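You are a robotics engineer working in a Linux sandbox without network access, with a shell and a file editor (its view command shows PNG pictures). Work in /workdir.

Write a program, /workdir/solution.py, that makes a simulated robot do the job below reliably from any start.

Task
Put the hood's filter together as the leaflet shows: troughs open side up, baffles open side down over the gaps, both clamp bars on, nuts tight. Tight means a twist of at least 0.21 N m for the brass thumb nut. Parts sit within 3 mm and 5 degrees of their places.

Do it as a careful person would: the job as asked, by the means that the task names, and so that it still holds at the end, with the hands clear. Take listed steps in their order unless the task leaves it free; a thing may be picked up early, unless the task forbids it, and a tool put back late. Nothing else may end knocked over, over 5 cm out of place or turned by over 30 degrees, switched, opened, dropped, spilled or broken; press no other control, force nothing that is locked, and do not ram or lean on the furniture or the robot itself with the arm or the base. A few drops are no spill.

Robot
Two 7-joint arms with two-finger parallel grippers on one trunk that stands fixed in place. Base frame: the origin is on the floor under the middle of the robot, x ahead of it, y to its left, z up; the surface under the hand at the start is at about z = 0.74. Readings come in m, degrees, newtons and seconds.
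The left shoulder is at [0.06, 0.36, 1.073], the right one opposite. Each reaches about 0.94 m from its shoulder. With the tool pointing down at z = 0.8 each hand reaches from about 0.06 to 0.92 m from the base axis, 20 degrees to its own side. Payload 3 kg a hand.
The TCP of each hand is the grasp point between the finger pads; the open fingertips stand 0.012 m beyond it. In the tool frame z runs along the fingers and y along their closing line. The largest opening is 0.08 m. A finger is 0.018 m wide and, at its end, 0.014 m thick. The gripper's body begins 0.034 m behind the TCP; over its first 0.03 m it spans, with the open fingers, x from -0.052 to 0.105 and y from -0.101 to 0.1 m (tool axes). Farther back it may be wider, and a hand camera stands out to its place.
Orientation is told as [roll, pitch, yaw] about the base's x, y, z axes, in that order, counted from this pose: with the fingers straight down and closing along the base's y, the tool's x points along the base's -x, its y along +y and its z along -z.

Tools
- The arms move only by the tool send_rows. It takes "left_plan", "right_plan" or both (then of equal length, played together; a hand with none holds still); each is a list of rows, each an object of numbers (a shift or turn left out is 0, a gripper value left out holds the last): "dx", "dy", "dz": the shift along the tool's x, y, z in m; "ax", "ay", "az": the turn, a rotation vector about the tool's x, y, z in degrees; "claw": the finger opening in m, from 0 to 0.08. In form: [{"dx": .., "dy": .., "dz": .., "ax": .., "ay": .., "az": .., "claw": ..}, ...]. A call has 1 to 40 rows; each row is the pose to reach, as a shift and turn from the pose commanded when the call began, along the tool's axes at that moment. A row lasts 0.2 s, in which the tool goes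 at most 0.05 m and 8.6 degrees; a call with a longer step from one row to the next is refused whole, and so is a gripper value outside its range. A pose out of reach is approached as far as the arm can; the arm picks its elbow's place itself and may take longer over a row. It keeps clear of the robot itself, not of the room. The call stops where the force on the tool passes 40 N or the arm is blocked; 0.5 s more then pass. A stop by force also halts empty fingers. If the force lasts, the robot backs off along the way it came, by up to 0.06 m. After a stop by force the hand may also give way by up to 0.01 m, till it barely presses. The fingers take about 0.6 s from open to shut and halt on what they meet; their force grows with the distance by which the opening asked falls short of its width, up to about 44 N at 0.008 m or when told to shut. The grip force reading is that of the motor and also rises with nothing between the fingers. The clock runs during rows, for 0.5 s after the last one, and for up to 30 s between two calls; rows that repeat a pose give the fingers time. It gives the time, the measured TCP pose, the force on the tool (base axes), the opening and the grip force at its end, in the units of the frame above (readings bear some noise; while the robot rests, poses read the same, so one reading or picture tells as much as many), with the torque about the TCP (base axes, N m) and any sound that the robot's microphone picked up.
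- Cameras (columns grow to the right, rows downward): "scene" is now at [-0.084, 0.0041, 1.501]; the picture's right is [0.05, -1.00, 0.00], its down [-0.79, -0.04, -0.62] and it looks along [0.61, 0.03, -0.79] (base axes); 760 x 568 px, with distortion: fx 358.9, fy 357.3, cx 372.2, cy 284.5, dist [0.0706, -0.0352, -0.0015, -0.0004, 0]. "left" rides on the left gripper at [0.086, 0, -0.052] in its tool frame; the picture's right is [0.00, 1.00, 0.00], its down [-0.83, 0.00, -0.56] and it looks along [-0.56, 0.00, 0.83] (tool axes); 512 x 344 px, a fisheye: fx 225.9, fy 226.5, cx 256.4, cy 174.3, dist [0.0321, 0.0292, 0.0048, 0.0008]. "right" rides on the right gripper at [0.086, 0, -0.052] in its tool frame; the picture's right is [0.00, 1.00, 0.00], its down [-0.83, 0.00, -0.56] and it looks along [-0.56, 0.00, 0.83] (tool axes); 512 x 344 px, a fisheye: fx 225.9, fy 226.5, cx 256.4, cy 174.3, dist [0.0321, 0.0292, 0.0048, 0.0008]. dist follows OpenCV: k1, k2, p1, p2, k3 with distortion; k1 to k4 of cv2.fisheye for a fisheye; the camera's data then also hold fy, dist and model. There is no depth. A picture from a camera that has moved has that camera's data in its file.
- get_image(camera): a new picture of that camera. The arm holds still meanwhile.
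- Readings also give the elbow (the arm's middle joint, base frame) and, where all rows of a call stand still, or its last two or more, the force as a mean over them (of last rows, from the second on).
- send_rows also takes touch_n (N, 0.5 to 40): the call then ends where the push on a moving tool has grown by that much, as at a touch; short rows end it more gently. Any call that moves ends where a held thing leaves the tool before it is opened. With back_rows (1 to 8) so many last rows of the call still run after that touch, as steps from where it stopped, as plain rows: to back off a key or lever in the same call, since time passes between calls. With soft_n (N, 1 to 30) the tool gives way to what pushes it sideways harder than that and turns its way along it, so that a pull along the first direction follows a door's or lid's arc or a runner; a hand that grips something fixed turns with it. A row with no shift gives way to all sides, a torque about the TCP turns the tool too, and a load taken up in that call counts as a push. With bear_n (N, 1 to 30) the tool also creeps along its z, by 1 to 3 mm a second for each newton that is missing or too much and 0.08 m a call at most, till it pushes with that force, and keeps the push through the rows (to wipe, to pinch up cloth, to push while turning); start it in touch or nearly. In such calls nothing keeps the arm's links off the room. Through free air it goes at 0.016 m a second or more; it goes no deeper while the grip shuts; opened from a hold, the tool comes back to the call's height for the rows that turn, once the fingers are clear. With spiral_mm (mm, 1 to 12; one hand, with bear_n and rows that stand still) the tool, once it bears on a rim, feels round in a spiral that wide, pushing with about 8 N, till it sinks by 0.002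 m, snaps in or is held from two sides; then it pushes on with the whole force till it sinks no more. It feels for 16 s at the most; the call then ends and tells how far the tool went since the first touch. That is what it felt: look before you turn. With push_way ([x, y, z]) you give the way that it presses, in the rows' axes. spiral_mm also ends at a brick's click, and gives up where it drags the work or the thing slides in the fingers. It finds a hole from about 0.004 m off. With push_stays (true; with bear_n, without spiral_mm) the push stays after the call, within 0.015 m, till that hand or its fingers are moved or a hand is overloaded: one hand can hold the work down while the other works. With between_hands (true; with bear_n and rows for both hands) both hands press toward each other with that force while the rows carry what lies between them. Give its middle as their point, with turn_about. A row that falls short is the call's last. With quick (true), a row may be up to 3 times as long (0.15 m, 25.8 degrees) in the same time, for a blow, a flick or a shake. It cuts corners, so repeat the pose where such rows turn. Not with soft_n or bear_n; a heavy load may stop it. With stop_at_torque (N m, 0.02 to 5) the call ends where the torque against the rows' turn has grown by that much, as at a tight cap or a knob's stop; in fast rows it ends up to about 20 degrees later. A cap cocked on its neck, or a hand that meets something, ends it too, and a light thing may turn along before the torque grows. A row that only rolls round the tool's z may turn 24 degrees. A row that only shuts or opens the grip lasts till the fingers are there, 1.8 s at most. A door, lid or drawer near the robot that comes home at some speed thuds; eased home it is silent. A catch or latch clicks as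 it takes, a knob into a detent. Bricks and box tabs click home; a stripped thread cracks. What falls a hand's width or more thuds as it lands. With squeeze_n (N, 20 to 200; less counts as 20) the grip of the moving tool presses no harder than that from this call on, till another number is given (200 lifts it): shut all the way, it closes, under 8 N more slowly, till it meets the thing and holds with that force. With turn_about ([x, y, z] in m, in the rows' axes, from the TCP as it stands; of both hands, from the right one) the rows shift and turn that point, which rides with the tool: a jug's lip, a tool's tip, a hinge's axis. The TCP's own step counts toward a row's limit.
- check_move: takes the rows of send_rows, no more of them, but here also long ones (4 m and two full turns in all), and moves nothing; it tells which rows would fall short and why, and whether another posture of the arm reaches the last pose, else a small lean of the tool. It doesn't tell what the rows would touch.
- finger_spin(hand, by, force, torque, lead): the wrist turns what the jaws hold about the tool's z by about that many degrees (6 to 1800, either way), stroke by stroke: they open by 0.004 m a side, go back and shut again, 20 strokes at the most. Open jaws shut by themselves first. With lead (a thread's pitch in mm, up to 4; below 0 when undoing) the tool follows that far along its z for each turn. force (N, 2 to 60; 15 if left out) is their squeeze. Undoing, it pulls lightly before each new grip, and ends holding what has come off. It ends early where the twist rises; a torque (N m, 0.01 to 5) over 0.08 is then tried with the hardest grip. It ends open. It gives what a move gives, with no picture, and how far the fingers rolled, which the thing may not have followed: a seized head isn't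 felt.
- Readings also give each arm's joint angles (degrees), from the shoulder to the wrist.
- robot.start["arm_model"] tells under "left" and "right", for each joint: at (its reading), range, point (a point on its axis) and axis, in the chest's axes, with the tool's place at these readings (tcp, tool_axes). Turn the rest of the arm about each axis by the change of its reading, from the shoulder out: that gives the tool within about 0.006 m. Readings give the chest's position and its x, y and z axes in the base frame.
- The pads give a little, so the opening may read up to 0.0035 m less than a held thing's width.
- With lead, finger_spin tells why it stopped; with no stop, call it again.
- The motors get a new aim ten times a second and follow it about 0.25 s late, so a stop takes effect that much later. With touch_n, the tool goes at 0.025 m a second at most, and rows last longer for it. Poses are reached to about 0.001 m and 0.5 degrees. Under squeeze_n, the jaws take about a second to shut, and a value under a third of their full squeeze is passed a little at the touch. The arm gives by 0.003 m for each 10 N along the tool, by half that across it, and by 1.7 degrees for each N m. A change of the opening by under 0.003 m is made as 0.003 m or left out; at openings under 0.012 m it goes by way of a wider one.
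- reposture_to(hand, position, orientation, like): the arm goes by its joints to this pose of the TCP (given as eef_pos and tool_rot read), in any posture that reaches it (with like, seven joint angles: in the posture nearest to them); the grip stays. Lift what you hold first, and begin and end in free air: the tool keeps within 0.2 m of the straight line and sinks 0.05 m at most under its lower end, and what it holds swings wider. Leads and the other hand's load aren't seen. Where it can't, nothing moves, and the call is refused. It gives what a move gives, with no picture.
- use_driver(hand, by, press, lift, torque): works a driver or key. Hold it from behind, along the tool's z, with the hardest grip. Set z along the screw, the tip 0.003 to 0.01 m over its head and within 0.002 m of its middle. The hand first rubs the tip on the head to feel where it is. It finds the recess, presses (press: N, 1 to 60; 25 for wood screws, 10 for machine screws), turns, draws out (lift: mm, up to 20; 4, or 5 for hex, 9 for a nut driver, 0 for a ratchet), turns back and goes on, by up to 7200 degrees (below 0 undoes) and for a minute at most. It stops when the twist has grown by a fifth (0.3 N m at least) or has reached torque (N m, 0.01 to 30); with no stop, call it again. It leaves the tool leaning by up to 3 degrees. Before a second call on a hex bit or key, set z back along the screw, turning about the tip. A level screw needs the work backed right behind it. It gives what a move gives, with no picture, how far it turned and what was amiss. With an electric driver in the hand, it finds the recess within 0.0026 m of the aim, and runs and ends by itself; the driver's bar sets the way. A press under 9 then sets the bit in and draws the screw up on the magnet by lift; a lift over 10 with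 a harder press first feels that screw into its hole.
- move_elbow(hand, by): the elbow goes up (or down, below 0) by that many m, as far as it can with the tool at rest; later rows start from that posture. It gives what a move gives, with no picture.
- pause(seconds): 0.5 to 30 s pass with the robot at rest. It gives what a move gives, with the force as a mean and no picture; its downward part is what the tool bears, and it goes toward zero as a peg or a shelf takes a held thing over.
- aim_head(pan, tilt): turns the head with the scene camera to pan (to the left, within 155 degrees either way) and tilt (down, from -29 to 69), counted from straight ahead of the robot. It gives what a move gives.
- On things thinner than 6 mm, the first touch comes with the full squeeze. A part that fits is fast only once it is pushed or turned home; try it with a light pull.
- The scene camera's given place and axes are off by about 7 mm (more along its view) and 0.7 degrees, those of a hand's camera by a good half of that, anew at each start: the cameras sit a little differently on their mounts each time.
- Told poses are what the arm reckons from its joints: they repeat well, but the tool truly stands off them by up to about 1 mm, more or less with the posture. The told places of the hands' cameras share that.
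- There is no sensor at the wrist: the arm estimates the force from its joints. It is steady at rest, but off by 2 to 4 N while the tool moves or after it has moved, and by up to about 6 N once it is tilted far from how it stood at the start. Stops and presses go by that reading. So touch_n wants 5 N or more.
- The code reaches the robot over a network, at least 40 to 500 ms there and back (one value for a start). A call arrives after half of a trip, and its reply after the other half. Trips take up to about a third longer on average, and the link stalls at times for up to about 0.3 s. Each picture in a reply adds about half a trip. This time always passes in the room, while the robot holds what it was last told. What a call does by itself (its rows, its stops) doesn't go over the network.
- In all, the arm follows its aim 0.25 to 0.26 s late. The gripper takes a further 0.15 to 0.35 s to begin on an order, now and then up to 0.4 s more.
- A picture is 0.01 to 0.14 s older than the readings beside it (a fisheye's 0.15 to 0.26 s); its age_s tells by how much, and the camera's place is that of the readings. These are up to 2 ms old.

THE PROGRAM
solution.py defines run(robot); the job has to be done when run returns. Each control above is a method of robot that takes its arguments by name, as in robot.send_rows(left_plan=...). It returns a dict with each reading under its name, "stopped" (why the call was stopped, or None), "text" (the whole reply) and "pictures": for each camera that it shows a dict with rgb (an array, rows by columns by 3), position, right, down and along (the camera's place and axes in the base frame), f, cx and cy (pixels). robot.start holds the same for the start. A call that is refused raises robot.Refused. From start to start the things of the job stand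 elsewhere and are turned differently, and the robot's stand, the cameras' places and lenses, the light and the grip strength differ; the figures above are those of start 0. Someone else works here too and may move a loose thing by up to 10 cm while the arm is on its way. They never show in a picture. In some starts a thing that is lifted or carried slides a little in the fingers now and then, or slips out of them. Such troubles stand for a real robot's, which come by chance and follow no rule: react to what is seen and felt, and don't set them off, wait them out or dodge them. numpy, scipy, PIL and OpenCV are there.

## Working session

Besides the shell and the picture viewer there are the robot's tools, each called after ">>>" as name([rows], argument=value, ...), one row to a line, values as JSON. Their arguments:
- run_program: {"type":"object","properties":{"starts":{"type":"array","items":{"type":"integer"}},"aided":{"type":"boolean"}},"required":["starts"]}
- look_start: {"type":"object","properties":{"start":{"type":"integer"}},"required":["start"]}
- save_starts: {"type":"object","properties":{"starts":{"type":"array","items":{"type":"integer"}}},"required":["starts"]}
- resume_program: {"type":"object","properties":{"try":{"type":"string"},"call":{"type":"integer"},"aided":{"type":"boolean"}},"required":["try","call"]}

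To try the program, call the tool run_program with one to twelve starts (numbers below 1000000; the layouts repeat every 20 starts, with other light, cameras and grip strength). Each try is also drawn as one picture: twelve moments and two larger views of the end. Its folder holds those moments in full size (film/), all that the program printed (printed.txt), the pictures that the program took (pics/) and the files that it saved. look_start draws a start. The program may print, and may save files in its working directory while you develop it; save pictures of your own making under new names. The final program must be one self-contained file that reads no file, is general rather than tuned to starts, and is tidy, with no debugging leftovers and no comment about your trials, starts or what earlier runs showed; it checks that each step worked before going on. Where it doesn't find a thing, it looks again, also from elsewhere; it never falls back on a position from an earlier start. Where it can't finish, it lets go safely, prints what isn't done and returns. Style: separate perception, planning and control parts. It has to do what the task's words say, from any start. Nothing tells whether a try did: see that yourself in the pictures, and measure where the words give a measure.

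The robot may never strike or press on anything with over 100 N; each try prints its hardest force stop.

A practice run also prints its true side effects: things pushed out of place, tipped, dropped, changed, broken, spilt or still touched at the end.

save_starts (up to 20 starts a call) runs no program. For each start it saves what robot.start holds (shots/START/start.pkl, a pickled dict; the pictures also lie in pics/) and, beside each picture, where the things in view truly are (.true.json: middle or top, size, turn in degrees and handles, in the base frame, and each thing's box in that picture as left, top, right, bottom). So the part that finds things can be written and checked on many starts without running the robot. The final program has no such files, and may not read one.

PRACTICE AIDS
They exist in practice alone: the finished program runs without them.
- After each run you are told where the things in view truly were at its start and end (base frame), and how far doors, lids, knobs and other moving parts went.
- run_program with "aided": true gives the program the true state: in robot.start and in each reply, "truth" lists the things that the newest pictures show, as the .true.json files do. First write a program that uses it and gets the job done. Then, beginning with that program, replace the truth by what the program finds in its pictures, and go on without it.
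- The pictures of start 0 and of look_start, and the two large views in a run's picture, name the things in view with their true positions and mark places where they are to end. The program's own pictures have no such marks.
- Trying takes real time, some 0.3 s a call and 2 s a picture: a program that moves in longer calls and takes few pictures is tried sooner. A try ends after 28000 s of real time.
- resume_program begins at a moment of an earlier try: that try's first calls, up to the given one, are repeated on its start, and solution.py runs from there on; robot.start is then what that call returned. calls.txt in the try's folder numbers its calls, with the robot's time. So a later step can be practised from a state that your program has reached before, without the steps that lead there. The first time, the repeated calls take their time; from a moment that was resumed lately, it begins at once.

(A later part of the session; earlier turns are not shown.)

```bash
cd /workdir && ls && wc -l src/* && ls runs | tail -20 && cat dev/build.sh dev/hooks.py dev/lg.sh
```

```text
__pycache__
dev
pics
runs
shots
solution.py
src
start0
tmp
  101 src/a_head.py
  179 src/b_shapes.py
  145 src/c_find.py
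  271 src/c_see.py
  154 src/c_world.py
  134 src/d_kin.py
  168 src/d_plan.py
  105 src/e_arm.py
  438 src/f_job.py
 1695 total
008_start10
008_start14
008_start17
008_start3
009_start5
010_start0
010_start1
011_start0
011_start16
012_start16
013_start0
013_start13
013_start16
013_start3
014_start0
014_start1
014_start13
014_start16
014_start3
014_start4
#!/bin/bash
cd /workdir
cat src/a_head.py src/b_shapes.py src/c_see.py src/c_find.py src/c_world.py src/d_kin.py src/d_plan.py src/e_arm.py src/f_job.py | python -c "
import sys,re
s=sys.stdin.read(); s=re.sub(r'\n+(# ={20,}\n# [A-Z])',r'\n\n\n\1',s); sys.stdout.write(s)" > solution.py
if [ "$1" != final ]; then cat dev/hooks.py >> solution.py; [ -n "$1" ] && cat "$1" >> solution.py; fi
python -m py_compile solution.py && wc -l solution.py


# ---------------- development hooks ----------------
import pickle, traceback, builtins, time
LOG = open('log.txt', 'w'); NOW = {'t': 0, 'n': 0, 'truth': [], 'pic': 0}
def note(*a): print(f"[{NOW['n']} {NOW['t']:.0f}s]", *a, file=LOG, flush=True)
def print(*a, **k):
    if 'file' in k: return builtins.print(*a, **k)
    note('>>>>', *a); builtins.print(f"[{NOW['n']} {NOW['t']:.0f}s]", *a); NOW['pic'] += 1
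    if NOW['pic'] >= ABORT: raise Abort()
class Abort(Exception): pass
ABORT = 6
def pf(pose):
    e = Rotation.from_matrix(pose.R).as_euler('xyz', degrees=True)
    return f'({pose.p[0]*1000:.1f},{pose.p[1]*1000:.1f},{pose.p[2]*1000:.1f}|{e[0]:.1f},{e[1]:.1f},{e[2]:.1f})'
def sf(step): return '(' + ','.join(f'{v:.1f}' for v in step * [1000, 1000, 1000, 57.3, 57.3, 57.3]) + ')'
def tf(pose): return pf(Pose(pose.p, pose.R @ TOOL_DOWN))
def true_of(name, pose):
    c = [t for t in NOW['truth'] if t['name'].split()[-1] == name]
    if not c: return ''
    t = min(c, key=lambda t: np.linalg.norm(t['centre'] - pose.p))
    d = (pose.p - t['centre']) * 1000
    return f" err {d[0]:.1f},{d[1]:.1f},{d[2] + 21 * (name == 'frame'):.1f} /{wrap(pose.yaw - t['yaw'], 90):.1f} T{t['tilt']},{t['centre'][2]*1000:.0f}"
class Recorder:
    def __init__(self, robot):
        self.r, self.start, self.Refused = robot, robot.start, robot.Refused
        self.f = open('rec.pkl', 'wb'); pickle.dump(robot.start, self.f); NOW['truth'] = robot.start.get('truth', [])
    def __getattr__(self, name):
        def call(**k):
            NOW['n'] += 1
            try: r = getattr(self.r, name)(**k)
            except self.Refused as e:
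                note('REFUSED', name, str(e)[:200]); pickle.dump((name, k, 'refused'), self.f); raise
            pickle.dump((name, k, r), self.f); self.f.flush()
            NOW['t'] = r.get('t', NOW['t'])
            if name == 'get_image': NOW['truth'] = r.get('truth', [])
            said = [l for l in r.get('text', '').split('\n') if any(w in l.lower() for w in ('sound', 'heard', 'spiral', 'rolled', 'strokes', 'stopped', 'short', 'felt', 'first touch'))]
            said = [l for l in said if 'as much as was asked' not in l]
            if said or name in ('finger_spin',): note('  ', name, ' / '.join(said)[:330])
            return r
        return call
def spy(owner, name, say):
    old = getattr(owner, name) if not isinstance(owner, dict) else owner[name]
    def new(*a, **k):
        r = old(*a, **k); s = say(r, *a, **k)
        if s: note(name, s); LAST.clear()
        return r
    setattr(owner, name, new) if not isinstance(owner, dict) else owner.__setitem__(name, new)
CAM = Pose((0.086, 0, -0.052), np.array([[0, 1, 0], [-.8256, 0, -.5643], [-.5643, 0, .8256]]).T)
G = globals(); LAST = []
spy(G, 'fit', lambda r, *a, **k: LAST.append(r) or LAST.__delitem__(slice(0, -3)))
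sup = lambda n: ' sup ' + ','.join(f'{f.support:.2f}|{f.latest:.2f}|{f.ends:.2f}/{f.count}' for f in LAST[-n:])
spy(G, 'locate_part', lambda r, P, s, *a: f'{s.name} n{len(P)} {pf(r.pose)} sup {r.support:.2f}|{r.latest:.2f}|{r.ends:.2f}/{r.count}' + true_of(s.name, r.pose))
spy(G, 'locate_held', lambda r, P, s, h, *a, **k: f'{s.name} ' + (tf(r) + true_of(s.name, P.tool @ r) if r else 'NONE') + sup(2))
spy(G, 'calibrate', lambda r, S, m, g: f'mount {pf(CAM.inv() @ r[0])} frame {pf(r[1])} worst {r[2]:.1f} sup {[round(float(f.support), 2) for _, f in S]}' + true_of('frame', r[1]))
spy(World, 'take_overview', lambda r, w, p: w.leaflet and pf(w.frame.inv() @ w.leaflet) + f' draw {draw_needed(w)*1000:.0f}')
spy(G, 'find_leaflet', lambda r, p, f: pf(f.inv() @ r) if r else 'NONE')
spy(G, 'plan_pick', lambda r, *a: f'{r.arm.side} {r.grasp.part.shape.name} {tf(r.grasp.tool)} cost {r.grasp.cost:.0f} lean {r.grasp.lean} to {tf(r.destination)}' if r else 'NONE')
spy(World, 'track_frame', lambda r, w, P, *a: f'{r} n{len(P)} {pf(w.frame)}' + sup(3) + true_of('frame', w.frame))
spy(World, 'find_nut_on', lambda r, w, pl, P, drop: f'{pl.name} {r[0]} {sf((w.frame @ pl.seat).step_to(r[1]))} drop {drop*1000:.1f}' + sup(1) + true_of('nut', r[1]))
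spy(World, 'survey', lambda r, w, p, s: s[0] is NUT and ' '.join(f'{x.shape.name[:3]}{x.score:.2f}({x.pose.p[0]:.2f},{x.pose.p[1]:.2f})' for x in w.loose) + f' shift {(w.scene_shift*1000).round()}')
spy(Job, 'lower', lambda r, j, pl, tool: f'{pl.name} {r*1000:.1f} rest {sf(tool.step_to(j.arm.pose))} w {j.arm.width} F {j.arm.reply[j.arm.side+"_ft_force"]}')
spy(Job, 'feel_top', lambda r, j, pl, pose: f'{pl.name} {r[0]} excess {(r[1].p[2] - TABLE - pl.seat.p[2])*1000:.1f}')
spy(Arm, 'grip', lambda r, a, o: f'{o} -> {a.width} at {tf(a.pose)}')
spy(Arm, 'move', lambda r, a, *g, **k: not r and 'touch_n' not in k and f'fell short {sf(g[-1].step_to(a.pose))} {k} q {np.degrees(a.joints).round().tolist()}')
# checkpoints for resume_program
SHAPES = {s.name: s for s in (TROUGH, BAFFLE, BAR, NUT)}
raw = lambda p: None if p is None else (p.p.tolist(), p.R.tolist())
cook = lambda r: None if r is None else Pose(*r)
def dump_state(job):
    w = job.world
    return dict(frame=raw(w.frame), leaflet=raw(w.leaflet), shift=w.scene_shift.tolist(), seated=[p.name for p in w.seated], tight=[p.name for p in w.tight],
                loose=[(p.shape.name, raw(p.pose), float(p.score), p.examined, raw(p.home)) for p in w.loose], mounts=[raw(a.mount) for a in job.arms],
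                arm=job.arm and job.arms.index(job.arm), draws=job.draws)
def load_state(job, s):
    w = job.world; by = {p.name: p for p in PLACES}
    w.frame, w.leaflet, w.scene_shift = cook(s['frame']), cook(s['leaflet']), np.array(s['shift'])
    w.seated, w.tight = [by[n] for n in s['seated']], [by[n] for n in s['tight']]
    for n, pose, score, ex, home in s['loose']:
        p = Part(SHAPES[n], cook(pose), score); p.examined, p.home = ex, cook(home); w.loose.append(p)
    for a, m in zip(job.arms, s['mounts']): a.mount = cook(m)
    job.arm = None if s['arm'] is None else job.arms[s['arm']]
    job.ready, job.draws = True, s['draws']
_advance = Job.advance
def advance(job, place):
    note('==== ' + place.name)
    with open('states.txt', 'a') as f: builtins.print(NOW['n'], repr(dump_state(job)), file=f)
    return _advance(job, place)
Job.advance = advance
STATE = None
def run(robot):
    try:
        if STATE:
            robot.start['arm_model'] = STATE['arm_model']
            robot.start['pictures'] = {s: dict(position=[0, 0, 0], right=[1, 0, 0], down=[0, 1, 0], along=[0, 0, 1]) for s in ('left', 'right')}
        job = Job(Recorder(robot))
        if STATE: load_state(job, STATE); NOW['n'] = STATE['n']
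        job.run()
    except Abort: pass
    except Exception:
        note(traceback.format_exc()); raise
#!/bin/bash
# usage: lg.sh run from to [exclude regex]
awk -v a=${2:-0} -v b=${3:-99999} '{n=substr($1,2)+0; if(n>=a&&n<=b) print}' /workdir/runs/$1/log.txt | grep -v "${4:-zzzz}" | sed 's/locate_held/held/; s/locate_part/loc/; s/track_frame True/fr/; s/plan_pick/plan/; s/ [0-9]*s\]/]/; s/\b0\.\([0-9]\)/.\1/g' | cut -c1-${W:-190}
```

```bash
cd /workdir && cat src/a_head.py src/b_shapes.py src/c_see.py
```

```text
"""Assemble a baffle filter: three troughs, four baffles, two clamp bars, two thumb nuts.

The file has four parts: geometry and the shapes of the parts, perception, planning, control.
Lengths are in metres, angles in degrees unless a name says otherwise.
"""
import math
from collections import namedtuple
from functools import lru_cache
from itertools import chain

import cv2
import numpy as np
from scipy.optimize import least_squares
from scipy.spatial.transform import Rotation

# ======================================================================================
# Geometry
# ======================================================================================

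UP = np.array([0.0, 0.0, 1.0])
TOOL_DOWN = np.diag([-1.0, 1.0, -1.0])      # the tool's axes at roll = pitch = yaw = 0


def turn(vector):
    """Rotation matrix of a rotation vector in radians."""
    return cv2.Rodrigues(np.asarray(vector, float))[0]


def turn_vector(matrix):
    return Rotation.from_matrix(matrix).as_rotvec()


def about(axis, degrees):
    return turn(np.eye(3)["xyz".index(axis)] * math.radians(degrees))


def unit(v):
    v = np.asarray(v, float)
    return v / np.maximum(np.linalg.norm(v, axis=-1, keepdims=True), 1e-12)


def wrap(angle, period=360.0):
    return (angle + period / 2) % period - period / 2


def angle_between(a, b):
    return math.degrees(math.acos(np.clip(unit(a) @ unit(b), -1, 1)))


class Pose:
    """A rigid placement: position p and axes R (as columns)."""

    def __init__(self, p=(0, 0, 0), R=np.eye(3)):
        self.p = np.array(p, float)
        self.R = np.array(R, float)

    @staticmethod
    def flat(x, y, z, yaw=0.0):
        return Pose((x, y, z), about("z", yaw))

    def __matmul__(self, other):
        return Pose(self.R @ other.p + self.p, self.R @ other.R)

    def inv(self):
        return Pose(-self.R.T @ self.p, self.R.T)

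    def apply(self, points):
        return np.asarray(points, float) @ self.R.T + self.p

    def shifted(self, shift):
        return Pose(self.p + shift, self.R)

    def raised(self, height):
        return self.shifted(height * UP)

    def at_height(self, z):
        return self.raised(z - self.p[2])

    def nudged(self, step):
        """Moved by step[:3] and turned by step[3:] (radians), both in its own axes."""
        return self @ Pose(step[:3], turn(step[3:]))

    def backed(self, distance):
        """Moved against its own z, as a hand that draws back."""
        return self.shifted(-distance * self.R[:, 2])

    def step_to(self, other):
        return np.r_[self.R.T @ (other.p - self.p), turn_vector(self.R.T @ other.R)]

    @property
    def yaw(self):
        return math.degrees(math.atan2(self.R[1, 0] - self.R[0, 1], self.R[0, 0] + self.R[1, 1]))

    @property
    def tilt(self):
        return angle_between(self.R[:, 2], UP)


def tool_pose(position, yaw=0.0, pitch=0.0):
    """A hand pointing down; a positive pitch turns its camera towards straight down."""
    return Pose(position, about("z", yaw) @ about("y", pitch) @ TOOL_DOWN)


# ======================================================================================
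# Shapes (given in millimetres, kept in metres)
# ======================================================================================

MM = 0.001
TABLE = 0.74
BOARD = TABLE + 0.012                       # top of the boards that the parts lie on
LEAFLET_HALF_WIDTH, LEAFLET_HEIGHT, LEAFLET_LEAN = 0.21, 0.265, 0.585


class Shape:
    """Samples along a thing's edges, and boxes that stand for it where it blocks the view."""

    def __init__(self, name, size=(0, 0, 0), colour=None):
        self.name, self.colour = name, colour
        self.length, self.width, self.height = np.array(size) * MM
        self.edges = np.zeros((0, 4, 3))    # point, tangent and the normals of the two faces
        self.colours = np.zeros(0, "U5")
        self.creases = np.zeros(0, bool)    # shows even where both faces are in view
        self.boxes = np.zeros((0, 2, 3))
        self.tones = np.zeros(0, "U5")      # edges of this colour do not show in front of the box

    def edge(self, colour, a, b, faces, spacing, crease=False):
        a, b = np.array(a, float), np.array(b, float)
        count = max(1, round(np.linalg.norm(b - a) / spacing))
        rows = [[(a + (b - a) * (k + 0.5) / count) * MM, unit(b - a), *faces] for k in range(count)]
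        self.edges = np.concatenate([self.edges, rows])
        self.colours = np.r_[self.colours, [colour] * count]
        self.creases = np.r_[self.creases, [crease] * count]

    def solid(self, x, y, z, tone=""):
        self.boxes = np.concatenate([self.boxes, [np.sort([x, y, z]).T * MM]])
        self.tones = np.r_[self.tones, [tone]]

    def prism(self, colour, corners, z, spacing, edges="top side foot", creases=""):
        """The edges of an upright prism whose corners run anticlockwise."""
        corners = np.array(corners, float)
        sides = np.roll(corners, -1, 0) - corners
        normals = unit(np.c_[sides[:, 1], -sides[:, 0], np.zeros(len(sides))])
        for k, (a, b) in enumerate(zip(corners, corners + sides)):
            lines = {"top": ((*a, z[1]), (*b, z[1]), (normals[k], UP)),
                     "foot": ((*a, z[0]), (*b, z[0]), (normals[k], -UP)),
                     "side": ((*a, z[0]), (*a, z[1]), (normals[k], normals[k - 1]))}
            for name in edges.split():
                self.edge(colour, *lines[name], spacing, name in creases)

    def box(self, colour, x, y, z, spacing, **options):
        (x0, x1), (y0, y1) = sorted(x), sorted(y)
        self.prism(colour, [(x0, y0), (x1, y0), (x1, y1), (x0, y1)], z, spacing, **options)
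        self.solid(x, y, z, colour if colour == "black" else "")

    def cylinder(self, colour, x, y, radius, z, count, **options):
        angles = np.arange(count) * 2 * math.pi / count
        ring = np.c_[np.cos(angles), np.sin(angles)] * radius / math.cos(math.pi / count) ** 0.7
        self.prism(colour, ring + (x, y), z, 2.0, **options)
        half = 0.68 * radius
        if z[1] > z[0]:
            self.solid((x - half, x + half), (y - half, y + half), z)


def frame_shape():
    """x runs along the channels, y along the bars; the origin lies on the table."""
    shape = Shape("frame", (212, 262, 42))
    for end in (-1, 1):
        for y in (-90, -30, 30, 90):
            shape.box("black", (85.1 * end, 100.5 * end), (y - 17.6, y + 17.6), (4.8, 21.8), 4)
            shape.box("black", (70.8 * end, 85.0 * end), (y - 8.1, y + 8.1), (4.8, 12.1), 4)
        shape.solid((101 * end, 105.5 * end), (-130, 130), (0, 24.9), "black")     # mirrors the blocks
        shape.solid((-105, 105), (128 * end, 130.3 * end), (0, 25.6))
        shape.solid((-85, 85), (99 * end, 100.5 * end), (0, 18))
        x, y = 105.6 * end, 130.4 * end
        shape.edge("steel", (x, -128, 24.9), (x, 128, 24.9), ((end, 0, 0), UP), 5, crease=True)
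        shape.edge("steel", (-103, y, 25.6), (103, y, 25.6), ((0, end, 0), UP), 5, crease=True)
    return shape


def trough_shape():
    shape = Shape("trough", (168, 42, 14), "steel")
    shape.solid((-84, 84), (-21, 21), (-7, -6))
    for side in (-1, 1):
        x, y = 84 * side, 21.2 * side
        shape.solid((-84, 84), (19.8 * side, 21 * side), (-7, 7))
        shape.edge("steel", (-84, y, 7), (84, y, 7), ((0, side, 0), UP), 4, crease=True)
        shape.edge("steel", (x, -18, -6), (x, 18, -6), ((side, 0, 0), UP), 1.5, crease=True)
    return shape


def baffle_shape():
    shape = Shape("baffle", (200, 42, 16), "steel")
    shape.solid((-100, 100), (-19, 19), (-8, 7.8))
    shape.solid((-100, 100), (-20.8, 20.8), (-8, 5.8))
    for side in (-1, 1):
        x, flat, wall = 100.1 * side, 19.1 * side, 21 * side
        shape.edge("steel", (-100, flat, 8), (100, flat, 8), ((0, side, 0), UP), 8, crease=True)
        shape.edge("steel", (-100, wall, 6.3), (100, wall, 6.3), ((0, side, 0), UP), 5)
        shape.edge("steel", (x, -18, 8), (x, 18, 8), ((side, 0, 0), UP), 1.5, crease=True)
    return shape


def bar_shape():
    shape = Shape("bar", (262, 23, 8), "blue")
    shape.box("blue", (-131.1, 131.1), (-11.5, 11.5), (-4, 4), 4, edges="top", creases="top")
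    for x in (-121, 0, 121):
        shape.cylinder("black", x, 0, 3.1, (4, 4), 16, edges="top", creases="top")
    return shape


def nut_shape():
    """A knurled disc on a boss."""
    shape = Shape("nut", (27, 27, 14), "brass")
    shape.cylinder("brass", 0, 0, 13.4, (-2.8, 7), 32, creases="top")
    shape.cylinder("brass", 0, 0, 7.0, (-7, -2.8), 16, edges="side foot")
    shape.cylinder("black", 0, 0, 2.95, (7, 7), 16, edges="top", creases="top")
    shape.cylinder("black", 0, 0, 2.95, (-7, -7), 16, edges="foot", creases="foot")
    return shape


def leaflet_shape():
    """Only its lower edge, which x points away from."""
    shape = Shape("leaflet")
    shape.edge("steel", (2, -200, 4), (2, 200, 4), (unit((-1, 0, LEAFLET_LEAN)), -UP), 4)
    shape.solid((5, 6), (-200, 200), (0, 1))
    return shape


def backdrop_shape():
    """The frame with all in it and the leaflet behind it, as one mass of steel."""
    shape = Shape("backdrop")
    shape.solid((-109, 109), (-134, 134), (0, 2), "steel")
    shape.solid((-109, -100), (-134, 134), (0, 26), "steel")
    shape.solid((109, 900), (-400, 400), (0, 2), "steel")
    return shape


def hand_shape(opening):
    """The fingers and the gripper's body, a little oversize, in the tool's axes."""
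    shape, half = Shape("hand"), opening / MM / 2
    for side in (-1, 1):
        shape.solid((-10, 10), ((half + 1) * side, (half + 16) * side), (-14, 14))
        shape.solid((-12, 12), ((half + 7) * side, (half + 30) * side), (-28, -6))
        shape.solid((-12, 12), ((half + 12) * side, (half + 42) * side), (-50, -20))
    shape.solid((-50, 32), (-104, 104), (-100, -37))
    return shape


FRAME, TROUGH, BAFFLE, NUT = frame_shape(), trough_shape(), baffle_shape(), nut_shape()
BAR, LEAFLET, BACKDROP = bar_shape(), leaflet_shape(), backdrop_shape()


class Place:
    """Where a part belongs in the frame."""

    def __init__(self, name, shape, x, y, z, yaw=0):
        self.name, self.shape = name, shape
        self.seat = Pose.flat(x * MM, y * MM, z * MM, yaw)


NUT_RUN = 0.006                             # how far a nut runs down from where it is set on its stud
NEAR_BAR, FAR_BAR = Place("near bar", BAR, -94, 0, 30, 90), Place("far bar", BAR, 94, 0, 30, 90)
FAR_NUT, NEAR_NUT = Place("far nut", NUT, 94, 0, 47), Place("near nut", NUT, -94, 0, 47)
PLACES = [*(Place(f"trough {k + 1}", TROUGH, 0, y, 11) for k, y in enumerate((-60, 0, 60))),
          *(Place(f"baffle {k + 1}", BAFFLE, 0, y, 18) for k, y in enumerate((90, 30, -30, -90))),
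          NEAR_BAR, FAR_BAR, FAR_NUT, NEAR_NUT]


@lru_cache(maxsize=None)
def assembled(*places):
    """The frame with these places filled. The bars hide its end walls, so their edges stand in."""
    shape = frame_shape()
    for place in places:
        for box in place.shape.boxes:
            shape.solid(*place.seat.apply(box).T / MM)
        if place.shape is BAR:
            x = place.seat.p[0] / MM
            shape.box("blue", (x - 11.5, x + 11.5), (-131.1, 131.1), (26, 34), 4, edges="top foot", creases="top")
            shape.cylinder("steel", x, 0, 3.0, (34, 40), 16, edges="side")
    return shape


# ======================================================================================
# Perception: pictures
# ======================================================================================

# Colours as stretches of the plane (log red/green, log green/blue), counted from the boards' green.
BOARD_GREEN = np.array([-0.12, 0.23])
COLOURS = {"green": ((-0.02, -0.02), (0.03, 0.03), 0.07),
           "wood": ((0.42, 0.27), (0.54, 0.52), 0.09),
           "steel": ((0.15, -0.16), (0.34, 0.10), 0.07),
           "blue": ((-0.06, -0.32), (0.07, -0.23), 0.07)}


def blur(image, sigma):
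    return cv2.GaussianBlur(image, (0, 0), sigma)


def ramp(value, low, high):
    return np.clip((value - low) / (high - low), 0, 1)


def told_camera(data):
    return Pose(data["position"], np.array([data["right"], data["down"], data["along"]]).T)


class Picture:
    """A picture with its lens, its place and the hand that stands in its view."""

    def __init__(self, data, camera, tool=None, opening=0.08):
        self.data, self.camera, self.tool = data, camera, tool
        self.hand = [(hand_shape(opening), tool)] if tool else []
        self.fisheye = data["model"] == "fisheye"
        self.rgb = blur(np.asarray(data["rgb"], np.float32), 0.6)
        logs = np.log(blur(self.rgb, 0.8) + 4)
        self.light = logs.mean(2)
        chroma = -np.diff(logs, axis=2)
        green = BOARD_GREEN
        for tolerance in (0.12, 0.06):
            sample = chroma[::3, ::3][self.light[::3, ::3] > 3.6]
            sample = sample[np.abs(sample - green).max(1) < tolerance]
            green = np.median(sample, axis=0) if len(sample) > 150 else green
        self.chroma = (chroma - green).astype(np.float32)
        self.layers = {}

    def layer(self, colour):
        """How much each pixel looks like the colour, from 0 to 1."""
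        if colour not in self.layers:
            self.layers[colour] = self._likeness(colour).astype(np.float32)
        return self.layers[colour]

    def _likeness(self, colour):
        red, yellow = self.chroma[..., 0], self.chroma[..., 1]
        if colour == "black":
            return np.clip((5.2 - self.light) / 2.4, 0, 1)
        if colour == "blue":
            return ramp(-yellow - 0.3 * np.maximum(red, 0), 0.0, 0.24)
        if colour == "brass":
            return ramp(yellow - np.maximum(0.2 + 0.55 * red, 1.1 * red - 0.02), 0.0, 0.14)
        if colour == "metal":
            return 1 - np.maximum(self.layer("green"), ramp(yellow, 0.14, 0.28))
        a, b, width = (np.array(v, np.float32) for v in COLOURS[colour])
        along = np.clip((self.chroma - a) @ (b - a) / ((b - a) @ (b - a)), 0, 1)
        distance = np.linalg.norm(self.chroma - a - along[..., None] * (b - a), axis=2)
        return ramp(distance, 1.6 * width, 0.6 * width)

    def pixels(self, points):
        c, k = self.camera.inv().apply(points), self.data["dist"]
        if self.fisheye:
            radius = np.hypot(c[..., 0], c[..., 1]) + 1e-12
            angle = np.arctan2(radius, c[..., 2])
            scale = angle * np.polyval([*k[::-1], 1], angle ** 2) / radius
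            x, y = c[..., 0] * scale, c[..., 1] * scale
        else:
            a, b = (np.clip(c[..., i] / np.maximum(c[..., 2], 1e-3), -1.4, 1.4) for i in (0, 1))
            r2 = a * a + b * b
            scale = np.polyval([k[4], k[1], k[0], 1], r2)
            x = a * scale + 2 * k[2] * a * b + k[3] * (r2 + 2 * a * a)
            y = b * scale + 2 * k[3] * a * b + k[2] * (r2 + 2 * b * b)
        return np.stack([self.data["f"] * x + self.data["cx"], self.data["fy"] * y + self.data["cy"]], -1)

    def inside(self, pixels, border=4):
        height, width = self.light.shape
        u, v = pixels[..., 0], pixels[..., 1]
        within = (u > border) & (v > border) & (u < width - border) & (v < height - border)
        if self.fisheye:
            within &= np.hypot(u - width / 2, v - height / 2) < 0.5 * width - border
        return within

    @staticmethod
    def sample(image, pixels):
        return cv2.remap(image, pixels.astype(np.float32), None, cv2.INTER_LINEAR,
                         borderMode=cv2.BORDER_REPLICATE)

    def first_hits(self, points, things):
        """For the ray to each point: the share of its length at which it meets a thing, and the tone there."""
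        nearest, tones = np.full(len(points), np.inf), np.zeros(len(points), "U5")
        for shape, pose in self.hand + list(things):
            eye = pose.inv().apply(self.camera.p)
            ways = ((points - self.camera.p) @ pose.R + 1e-9).astype(np.float32)
            cuts = (shape.boxes - eye).astype(np.float32)[None] / ways[:, None, None]
            enter = np.minimum(cuts[:, :, 0], cuts[:, :, 1]).max(2)
            leave = np.maximum(cuts[:, :, 0], cuts[:, :, 1]).min(2)
            enter = np.where((enter < leave) & (enter > 0), enter, np.inf)
            closer = enter.min(1) < nearest
            tones = np.where(closer, shape.tones[enter.argmin(1)], tones)
            nearest = np.minimum(nearest, enter.min(1))
        return nearest, tones


# ======================================================================================
# Perception: fitting a shape's edges
# ======================================================================================

PITCH = 0.5                                 # pixels between the samples across an edge


class Edges:
    """The edges of a shape that a picture can show, and the contrast found across each."""

    def __init__(self, picture, shape, pose, things, reach):
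        own, tangent, face_a, face_b = shape.edges.transpose(1, 0, 2)
        sight = unit(pose.inv().apply(picture.camera.p) - own)
        sees_a, sees_b = (sight * face_a).sum(1) > 0, (sight * face_b).sum(1) > 0
        outward = unit(np.cross(tangent, sight))
        lean = np.where((sees_a & sees_b)[:, None], face_a, face_a + face_b)
        outward *= np.sign((outward * lean).sum(1, keepdims=True))
        keep = (sees_a != sees_b) | (sees_b & shape.creases)
        keep &= np.abs((tangent * sight).sum(1)) < 0.95
        keep &= picture.inside(picture.pixels(pose.apply(own)))
        keep = np.flatnonzero(keep)
        probes = pose.apply(own + 0.5 * MM * (outward + sight))[keep]
        hit, tones = picture.first_hits(probes, [(shape, pose), *things])
        keep = keep[(hit > 0.995) & (tones != shape.colours[keep])]
        self.count, self.own, self.colours = len(keep), own[keep], shape.colours[keep]
        self.crosswise = np.abs(tangent[keep, 1]) > 0.7
        self._project(picture, pose, tangent[keep], outward[keep])
        self.offsets = np.arange(-reach, reach + PITCH / 2, PITCH)
        self.peaks = self.places = np.zeros((0, len(self.offsets)))
        if self.count:
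            self._measure(picture, reach)

    def _project(self, picture, pose, tangent, outward):
        """Where each sample lies, and how far a step of the pose moves it across its edge."""
        self.at = picture.pixels(pose.apply(self.own))
        moved = picture.pixels(pose.apply(self.own[:, None] + 1e-5 * np.eye(3)))
        flow = (moved - self.at[:, None]) / 1e-5
        self.along = unit(np.einsum("nk,nkp->np", tangent, flow))
        self.across = self.along[:, ::-1] * (1, -1)
        self.across *= np.sign(np.einsum("nk,nkp,np->n", outward, flow, self.across))[:, None]
        slope = np.einsum("nkp,np->nk", flow, self.across)
        self.slopes = np.c_[slope, np.cross(self.own, slope)]

    def _measure(self, picture, reach):
        """Rates each local peak of contrast from 0 to 1; the shape's colour belongs inside."""
        pad = 6
        span = np.arange(-reach - pad * PITCH, reach + (pad + 0.5) * PITCH, PITCH)
        lines = self.at[:, None] + span[:, None] * self.across[:, None]
        profile = sum(picture.sample(picture.rgb, lines + k * self.along[:, None])
                      for k in (-1.5, 0, 1.5)) / 3

        def shifted(table, k):
            return table[:, pad + k:len(span) - pad + k]

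        steep = np.linalg.norm(np.roll(profile, -1, 1) - np.roll(profile, 1, 1), axis=2)
        left, middle, right = (shifted(steep, k) for k in (-1, 0, 1))
        level = (shifted(profile, -3) + shifted(profile, 3)).mean(2) / 2
        contrast = (middle / (4.0 + 0.04 * level)) ** 2
        likeness = np.zeros(steep.shape)
        for colour in set(self.colours):
            rows = self.colours == colour
            likeness[rows] = picture.sample(picture.layer(colour), lines[rows])
        sense = np.clip(2.5 * (shifted(likeness, -5) - shifted(likeness, 5)), -1, 1)
        is_peak = (middle >= left) & (middle > right) & picture.inside(shifted(lines, 0), 2)
        self.peaks = is_peak * contrast / (1 + contrast) * (0.5 + 0.5 * sense)
        bend = np.minimum(left - 2 * middle + right, -1e-6)
        self.places = self.offsets + PITCH * np.clip(0.5 * (left - right) / bend, -0.5, 0.5)

    def nearness(self, sigma):
        """For each sample and offset, the rating of the best peak within about sigma pixels."""
        table = self.peaks.copy()
        for k in range(1, min(int(2.5 * sigma / PITCH), len(self.offsets) - 1) + 1):
            fade = math.exp(-0.5 * (k * PITCH / sigma) ** 2)
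            table[:, k:] = np.maximum(table[:, k:], fade * self.peaks[:, :-k])
            table[:, :-k] = np.maximum(table[:, :-k], fade * self.peaks[:, k:])
        return table

    def rate(self, table, steps):
        columns = np.rint((steps @ self.slopes.T - self.offsets[0]) / PITCH).astype(int)
        return table[np.arange(self.count), np.clip(columns, 0, len(self.offsets) - 1)].sum(1)

    def match(self, step, sigma):
        """The peak that each sample takes after a step of the pose, and its weight."""
        miss = self.places - (self.slopes @ step)[:, None]
        rating = self.peaks * np.exp(-0.5 * (miss / sigma) ** 2)
        rows, best = np.arange(self.count), rating.argmax(1)
        return self.places[rows, best], rating[rows, best]


# support is the mean rating of all edges, latest that in the last picture, ends that of the edges
# which fix the place along the shape's length; the covariance is in the shape's own axes.
Fit = namedtuple("Fit", "pose support latest ends count covariance", defaults=(0.0, 0.0, 0.0, 0, np.eye(6)))


def spread_of(x=0.0, y=0.0, z=0.0, roll=0.0, pitch=0.0, yaw=0.0):
    """How far a pose may be off, in millimetres and degrees along its own axes."""
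    return np.r_[np.array([x, y, z]) * MM, np.radians([roll, pitch, yaw])] + 1e-7


def coarse_step(views, offset, spread, sigma):
    """The best step of the pose, by drawing ever closer round the best of many random ones."""
    random = np.random.default_rng(0)
    mean, covariance = -offset / spread / 2, np.eye(6)
    for stage in range(8):
        tables = [edges.nearness(max(1.2, sigma * 0.75 ** stage)) for edges in views]
        draws = random.multivariate_normal(mean, covariance, 1500 if stage == 0 else 400, method="cholesky")
        draws[0], draws[1] = mean, 0
        score = sum(edges.rate(table, draws * spread) for edges, table in zip(views, tables))
        score = score - 0.5 * ((draws + offset / spread) ** 2).sum(1)
        best = draws[np.argsort(-score)[:30]]
        mean, covariance = best[0], np.cov(best.T) + 1e-4 * np.eye(6)
    return mean * spread


def fine_step(views, offset, spread, noise=1.2):
    step, slopes = np.zeros(6), np.concatenate([edges.slopes for edges in views]) / noise
    for sigma in (1.5, 1.2, 1.0, 0.8, 0.8):
        places, weights = map(np.concatenate, zip(*(edges.match(step, sigma) for edges in views)))
        covariance = np.linalg.inv(slopes.T * weights @ slopes + np.diag(spread ** -2.0))
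        step = covariance @ (slopes.T * weights @ places / noise - offset / spread ** 2)
    return step, covariance


def fit(pictures, shape, guess, spread, things=(), reaches=(16, 8)):
    """Fits a shape's edges near a guess; things are (shape, pose) pairs that block the view."""
    pose = guess
    for stage, reach in enumerate((*reaches, 4, 4)):
        views = [Edges(picture, shape, pose, things, reach) for picture in pictures]
        count = sum(edges.count for edges in views)
        if count < 12:
            return Fit(guess)
        offset = guess.step_to(pose)
        if stage < len(reaches):
            step = coarse_step(views, offset, spread, reach / 4)
        else:
            step, covariance = fine_step(views, offset, spread)
        pose = pose.nudged(step)
    ratings = [edges.match(step, 1.0)[1] for edges in views]
    ends = np.concatenate([rating[edges.crosswise] for rating, edges in zip(ratings, views)])
    means = [each.sum() / max(len(each), 6) for each in (np.concatenate(ratings), ratings[-1], ends)]
    return Fit(pose, *means, count, covariance)


def calibrate(sightings, mount, frame):
    """The camera's mount and the frame's place that best explain fits from several sides.

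    sightings holds pairs of a picture and the frame's fit in it, with all six axes free."""
    slack = np.diag(spread_of(0.4, 0.4, 0.4, 0.1, 0.1, 0.1) ** 2)     # the arm's own error
    weights = [np.linalg.inv(np.linalg.cholesky(found.covariance + slack)) for _, found in sightings]

    def unpack(x):
        return mount.nudged(x[:6]), frame.nudged(np.r_[x[6:8], 0, 0, 0, x[8]])

    def misfit(x):
        new_mount, new_frame = unpack(x)
        misses = [weight @ found.pose.step_to(picture.camera @ (picture.tool @ new_mount).inv() @ new_frame)
                  for weight, (picture, found) in zip(weights, sightings)]
        return np.concatenate([*misses, x[:6] / spread_of(6, 6, 6, 0.6, 0.6, 0.6)])

    result = least_squares(misfit, np.zeros(9), x_scale=1e-3, loss="soft_l1", f_scale=2.0)
    return (*unpack(result.x), np.abs(result.fun).max())
```

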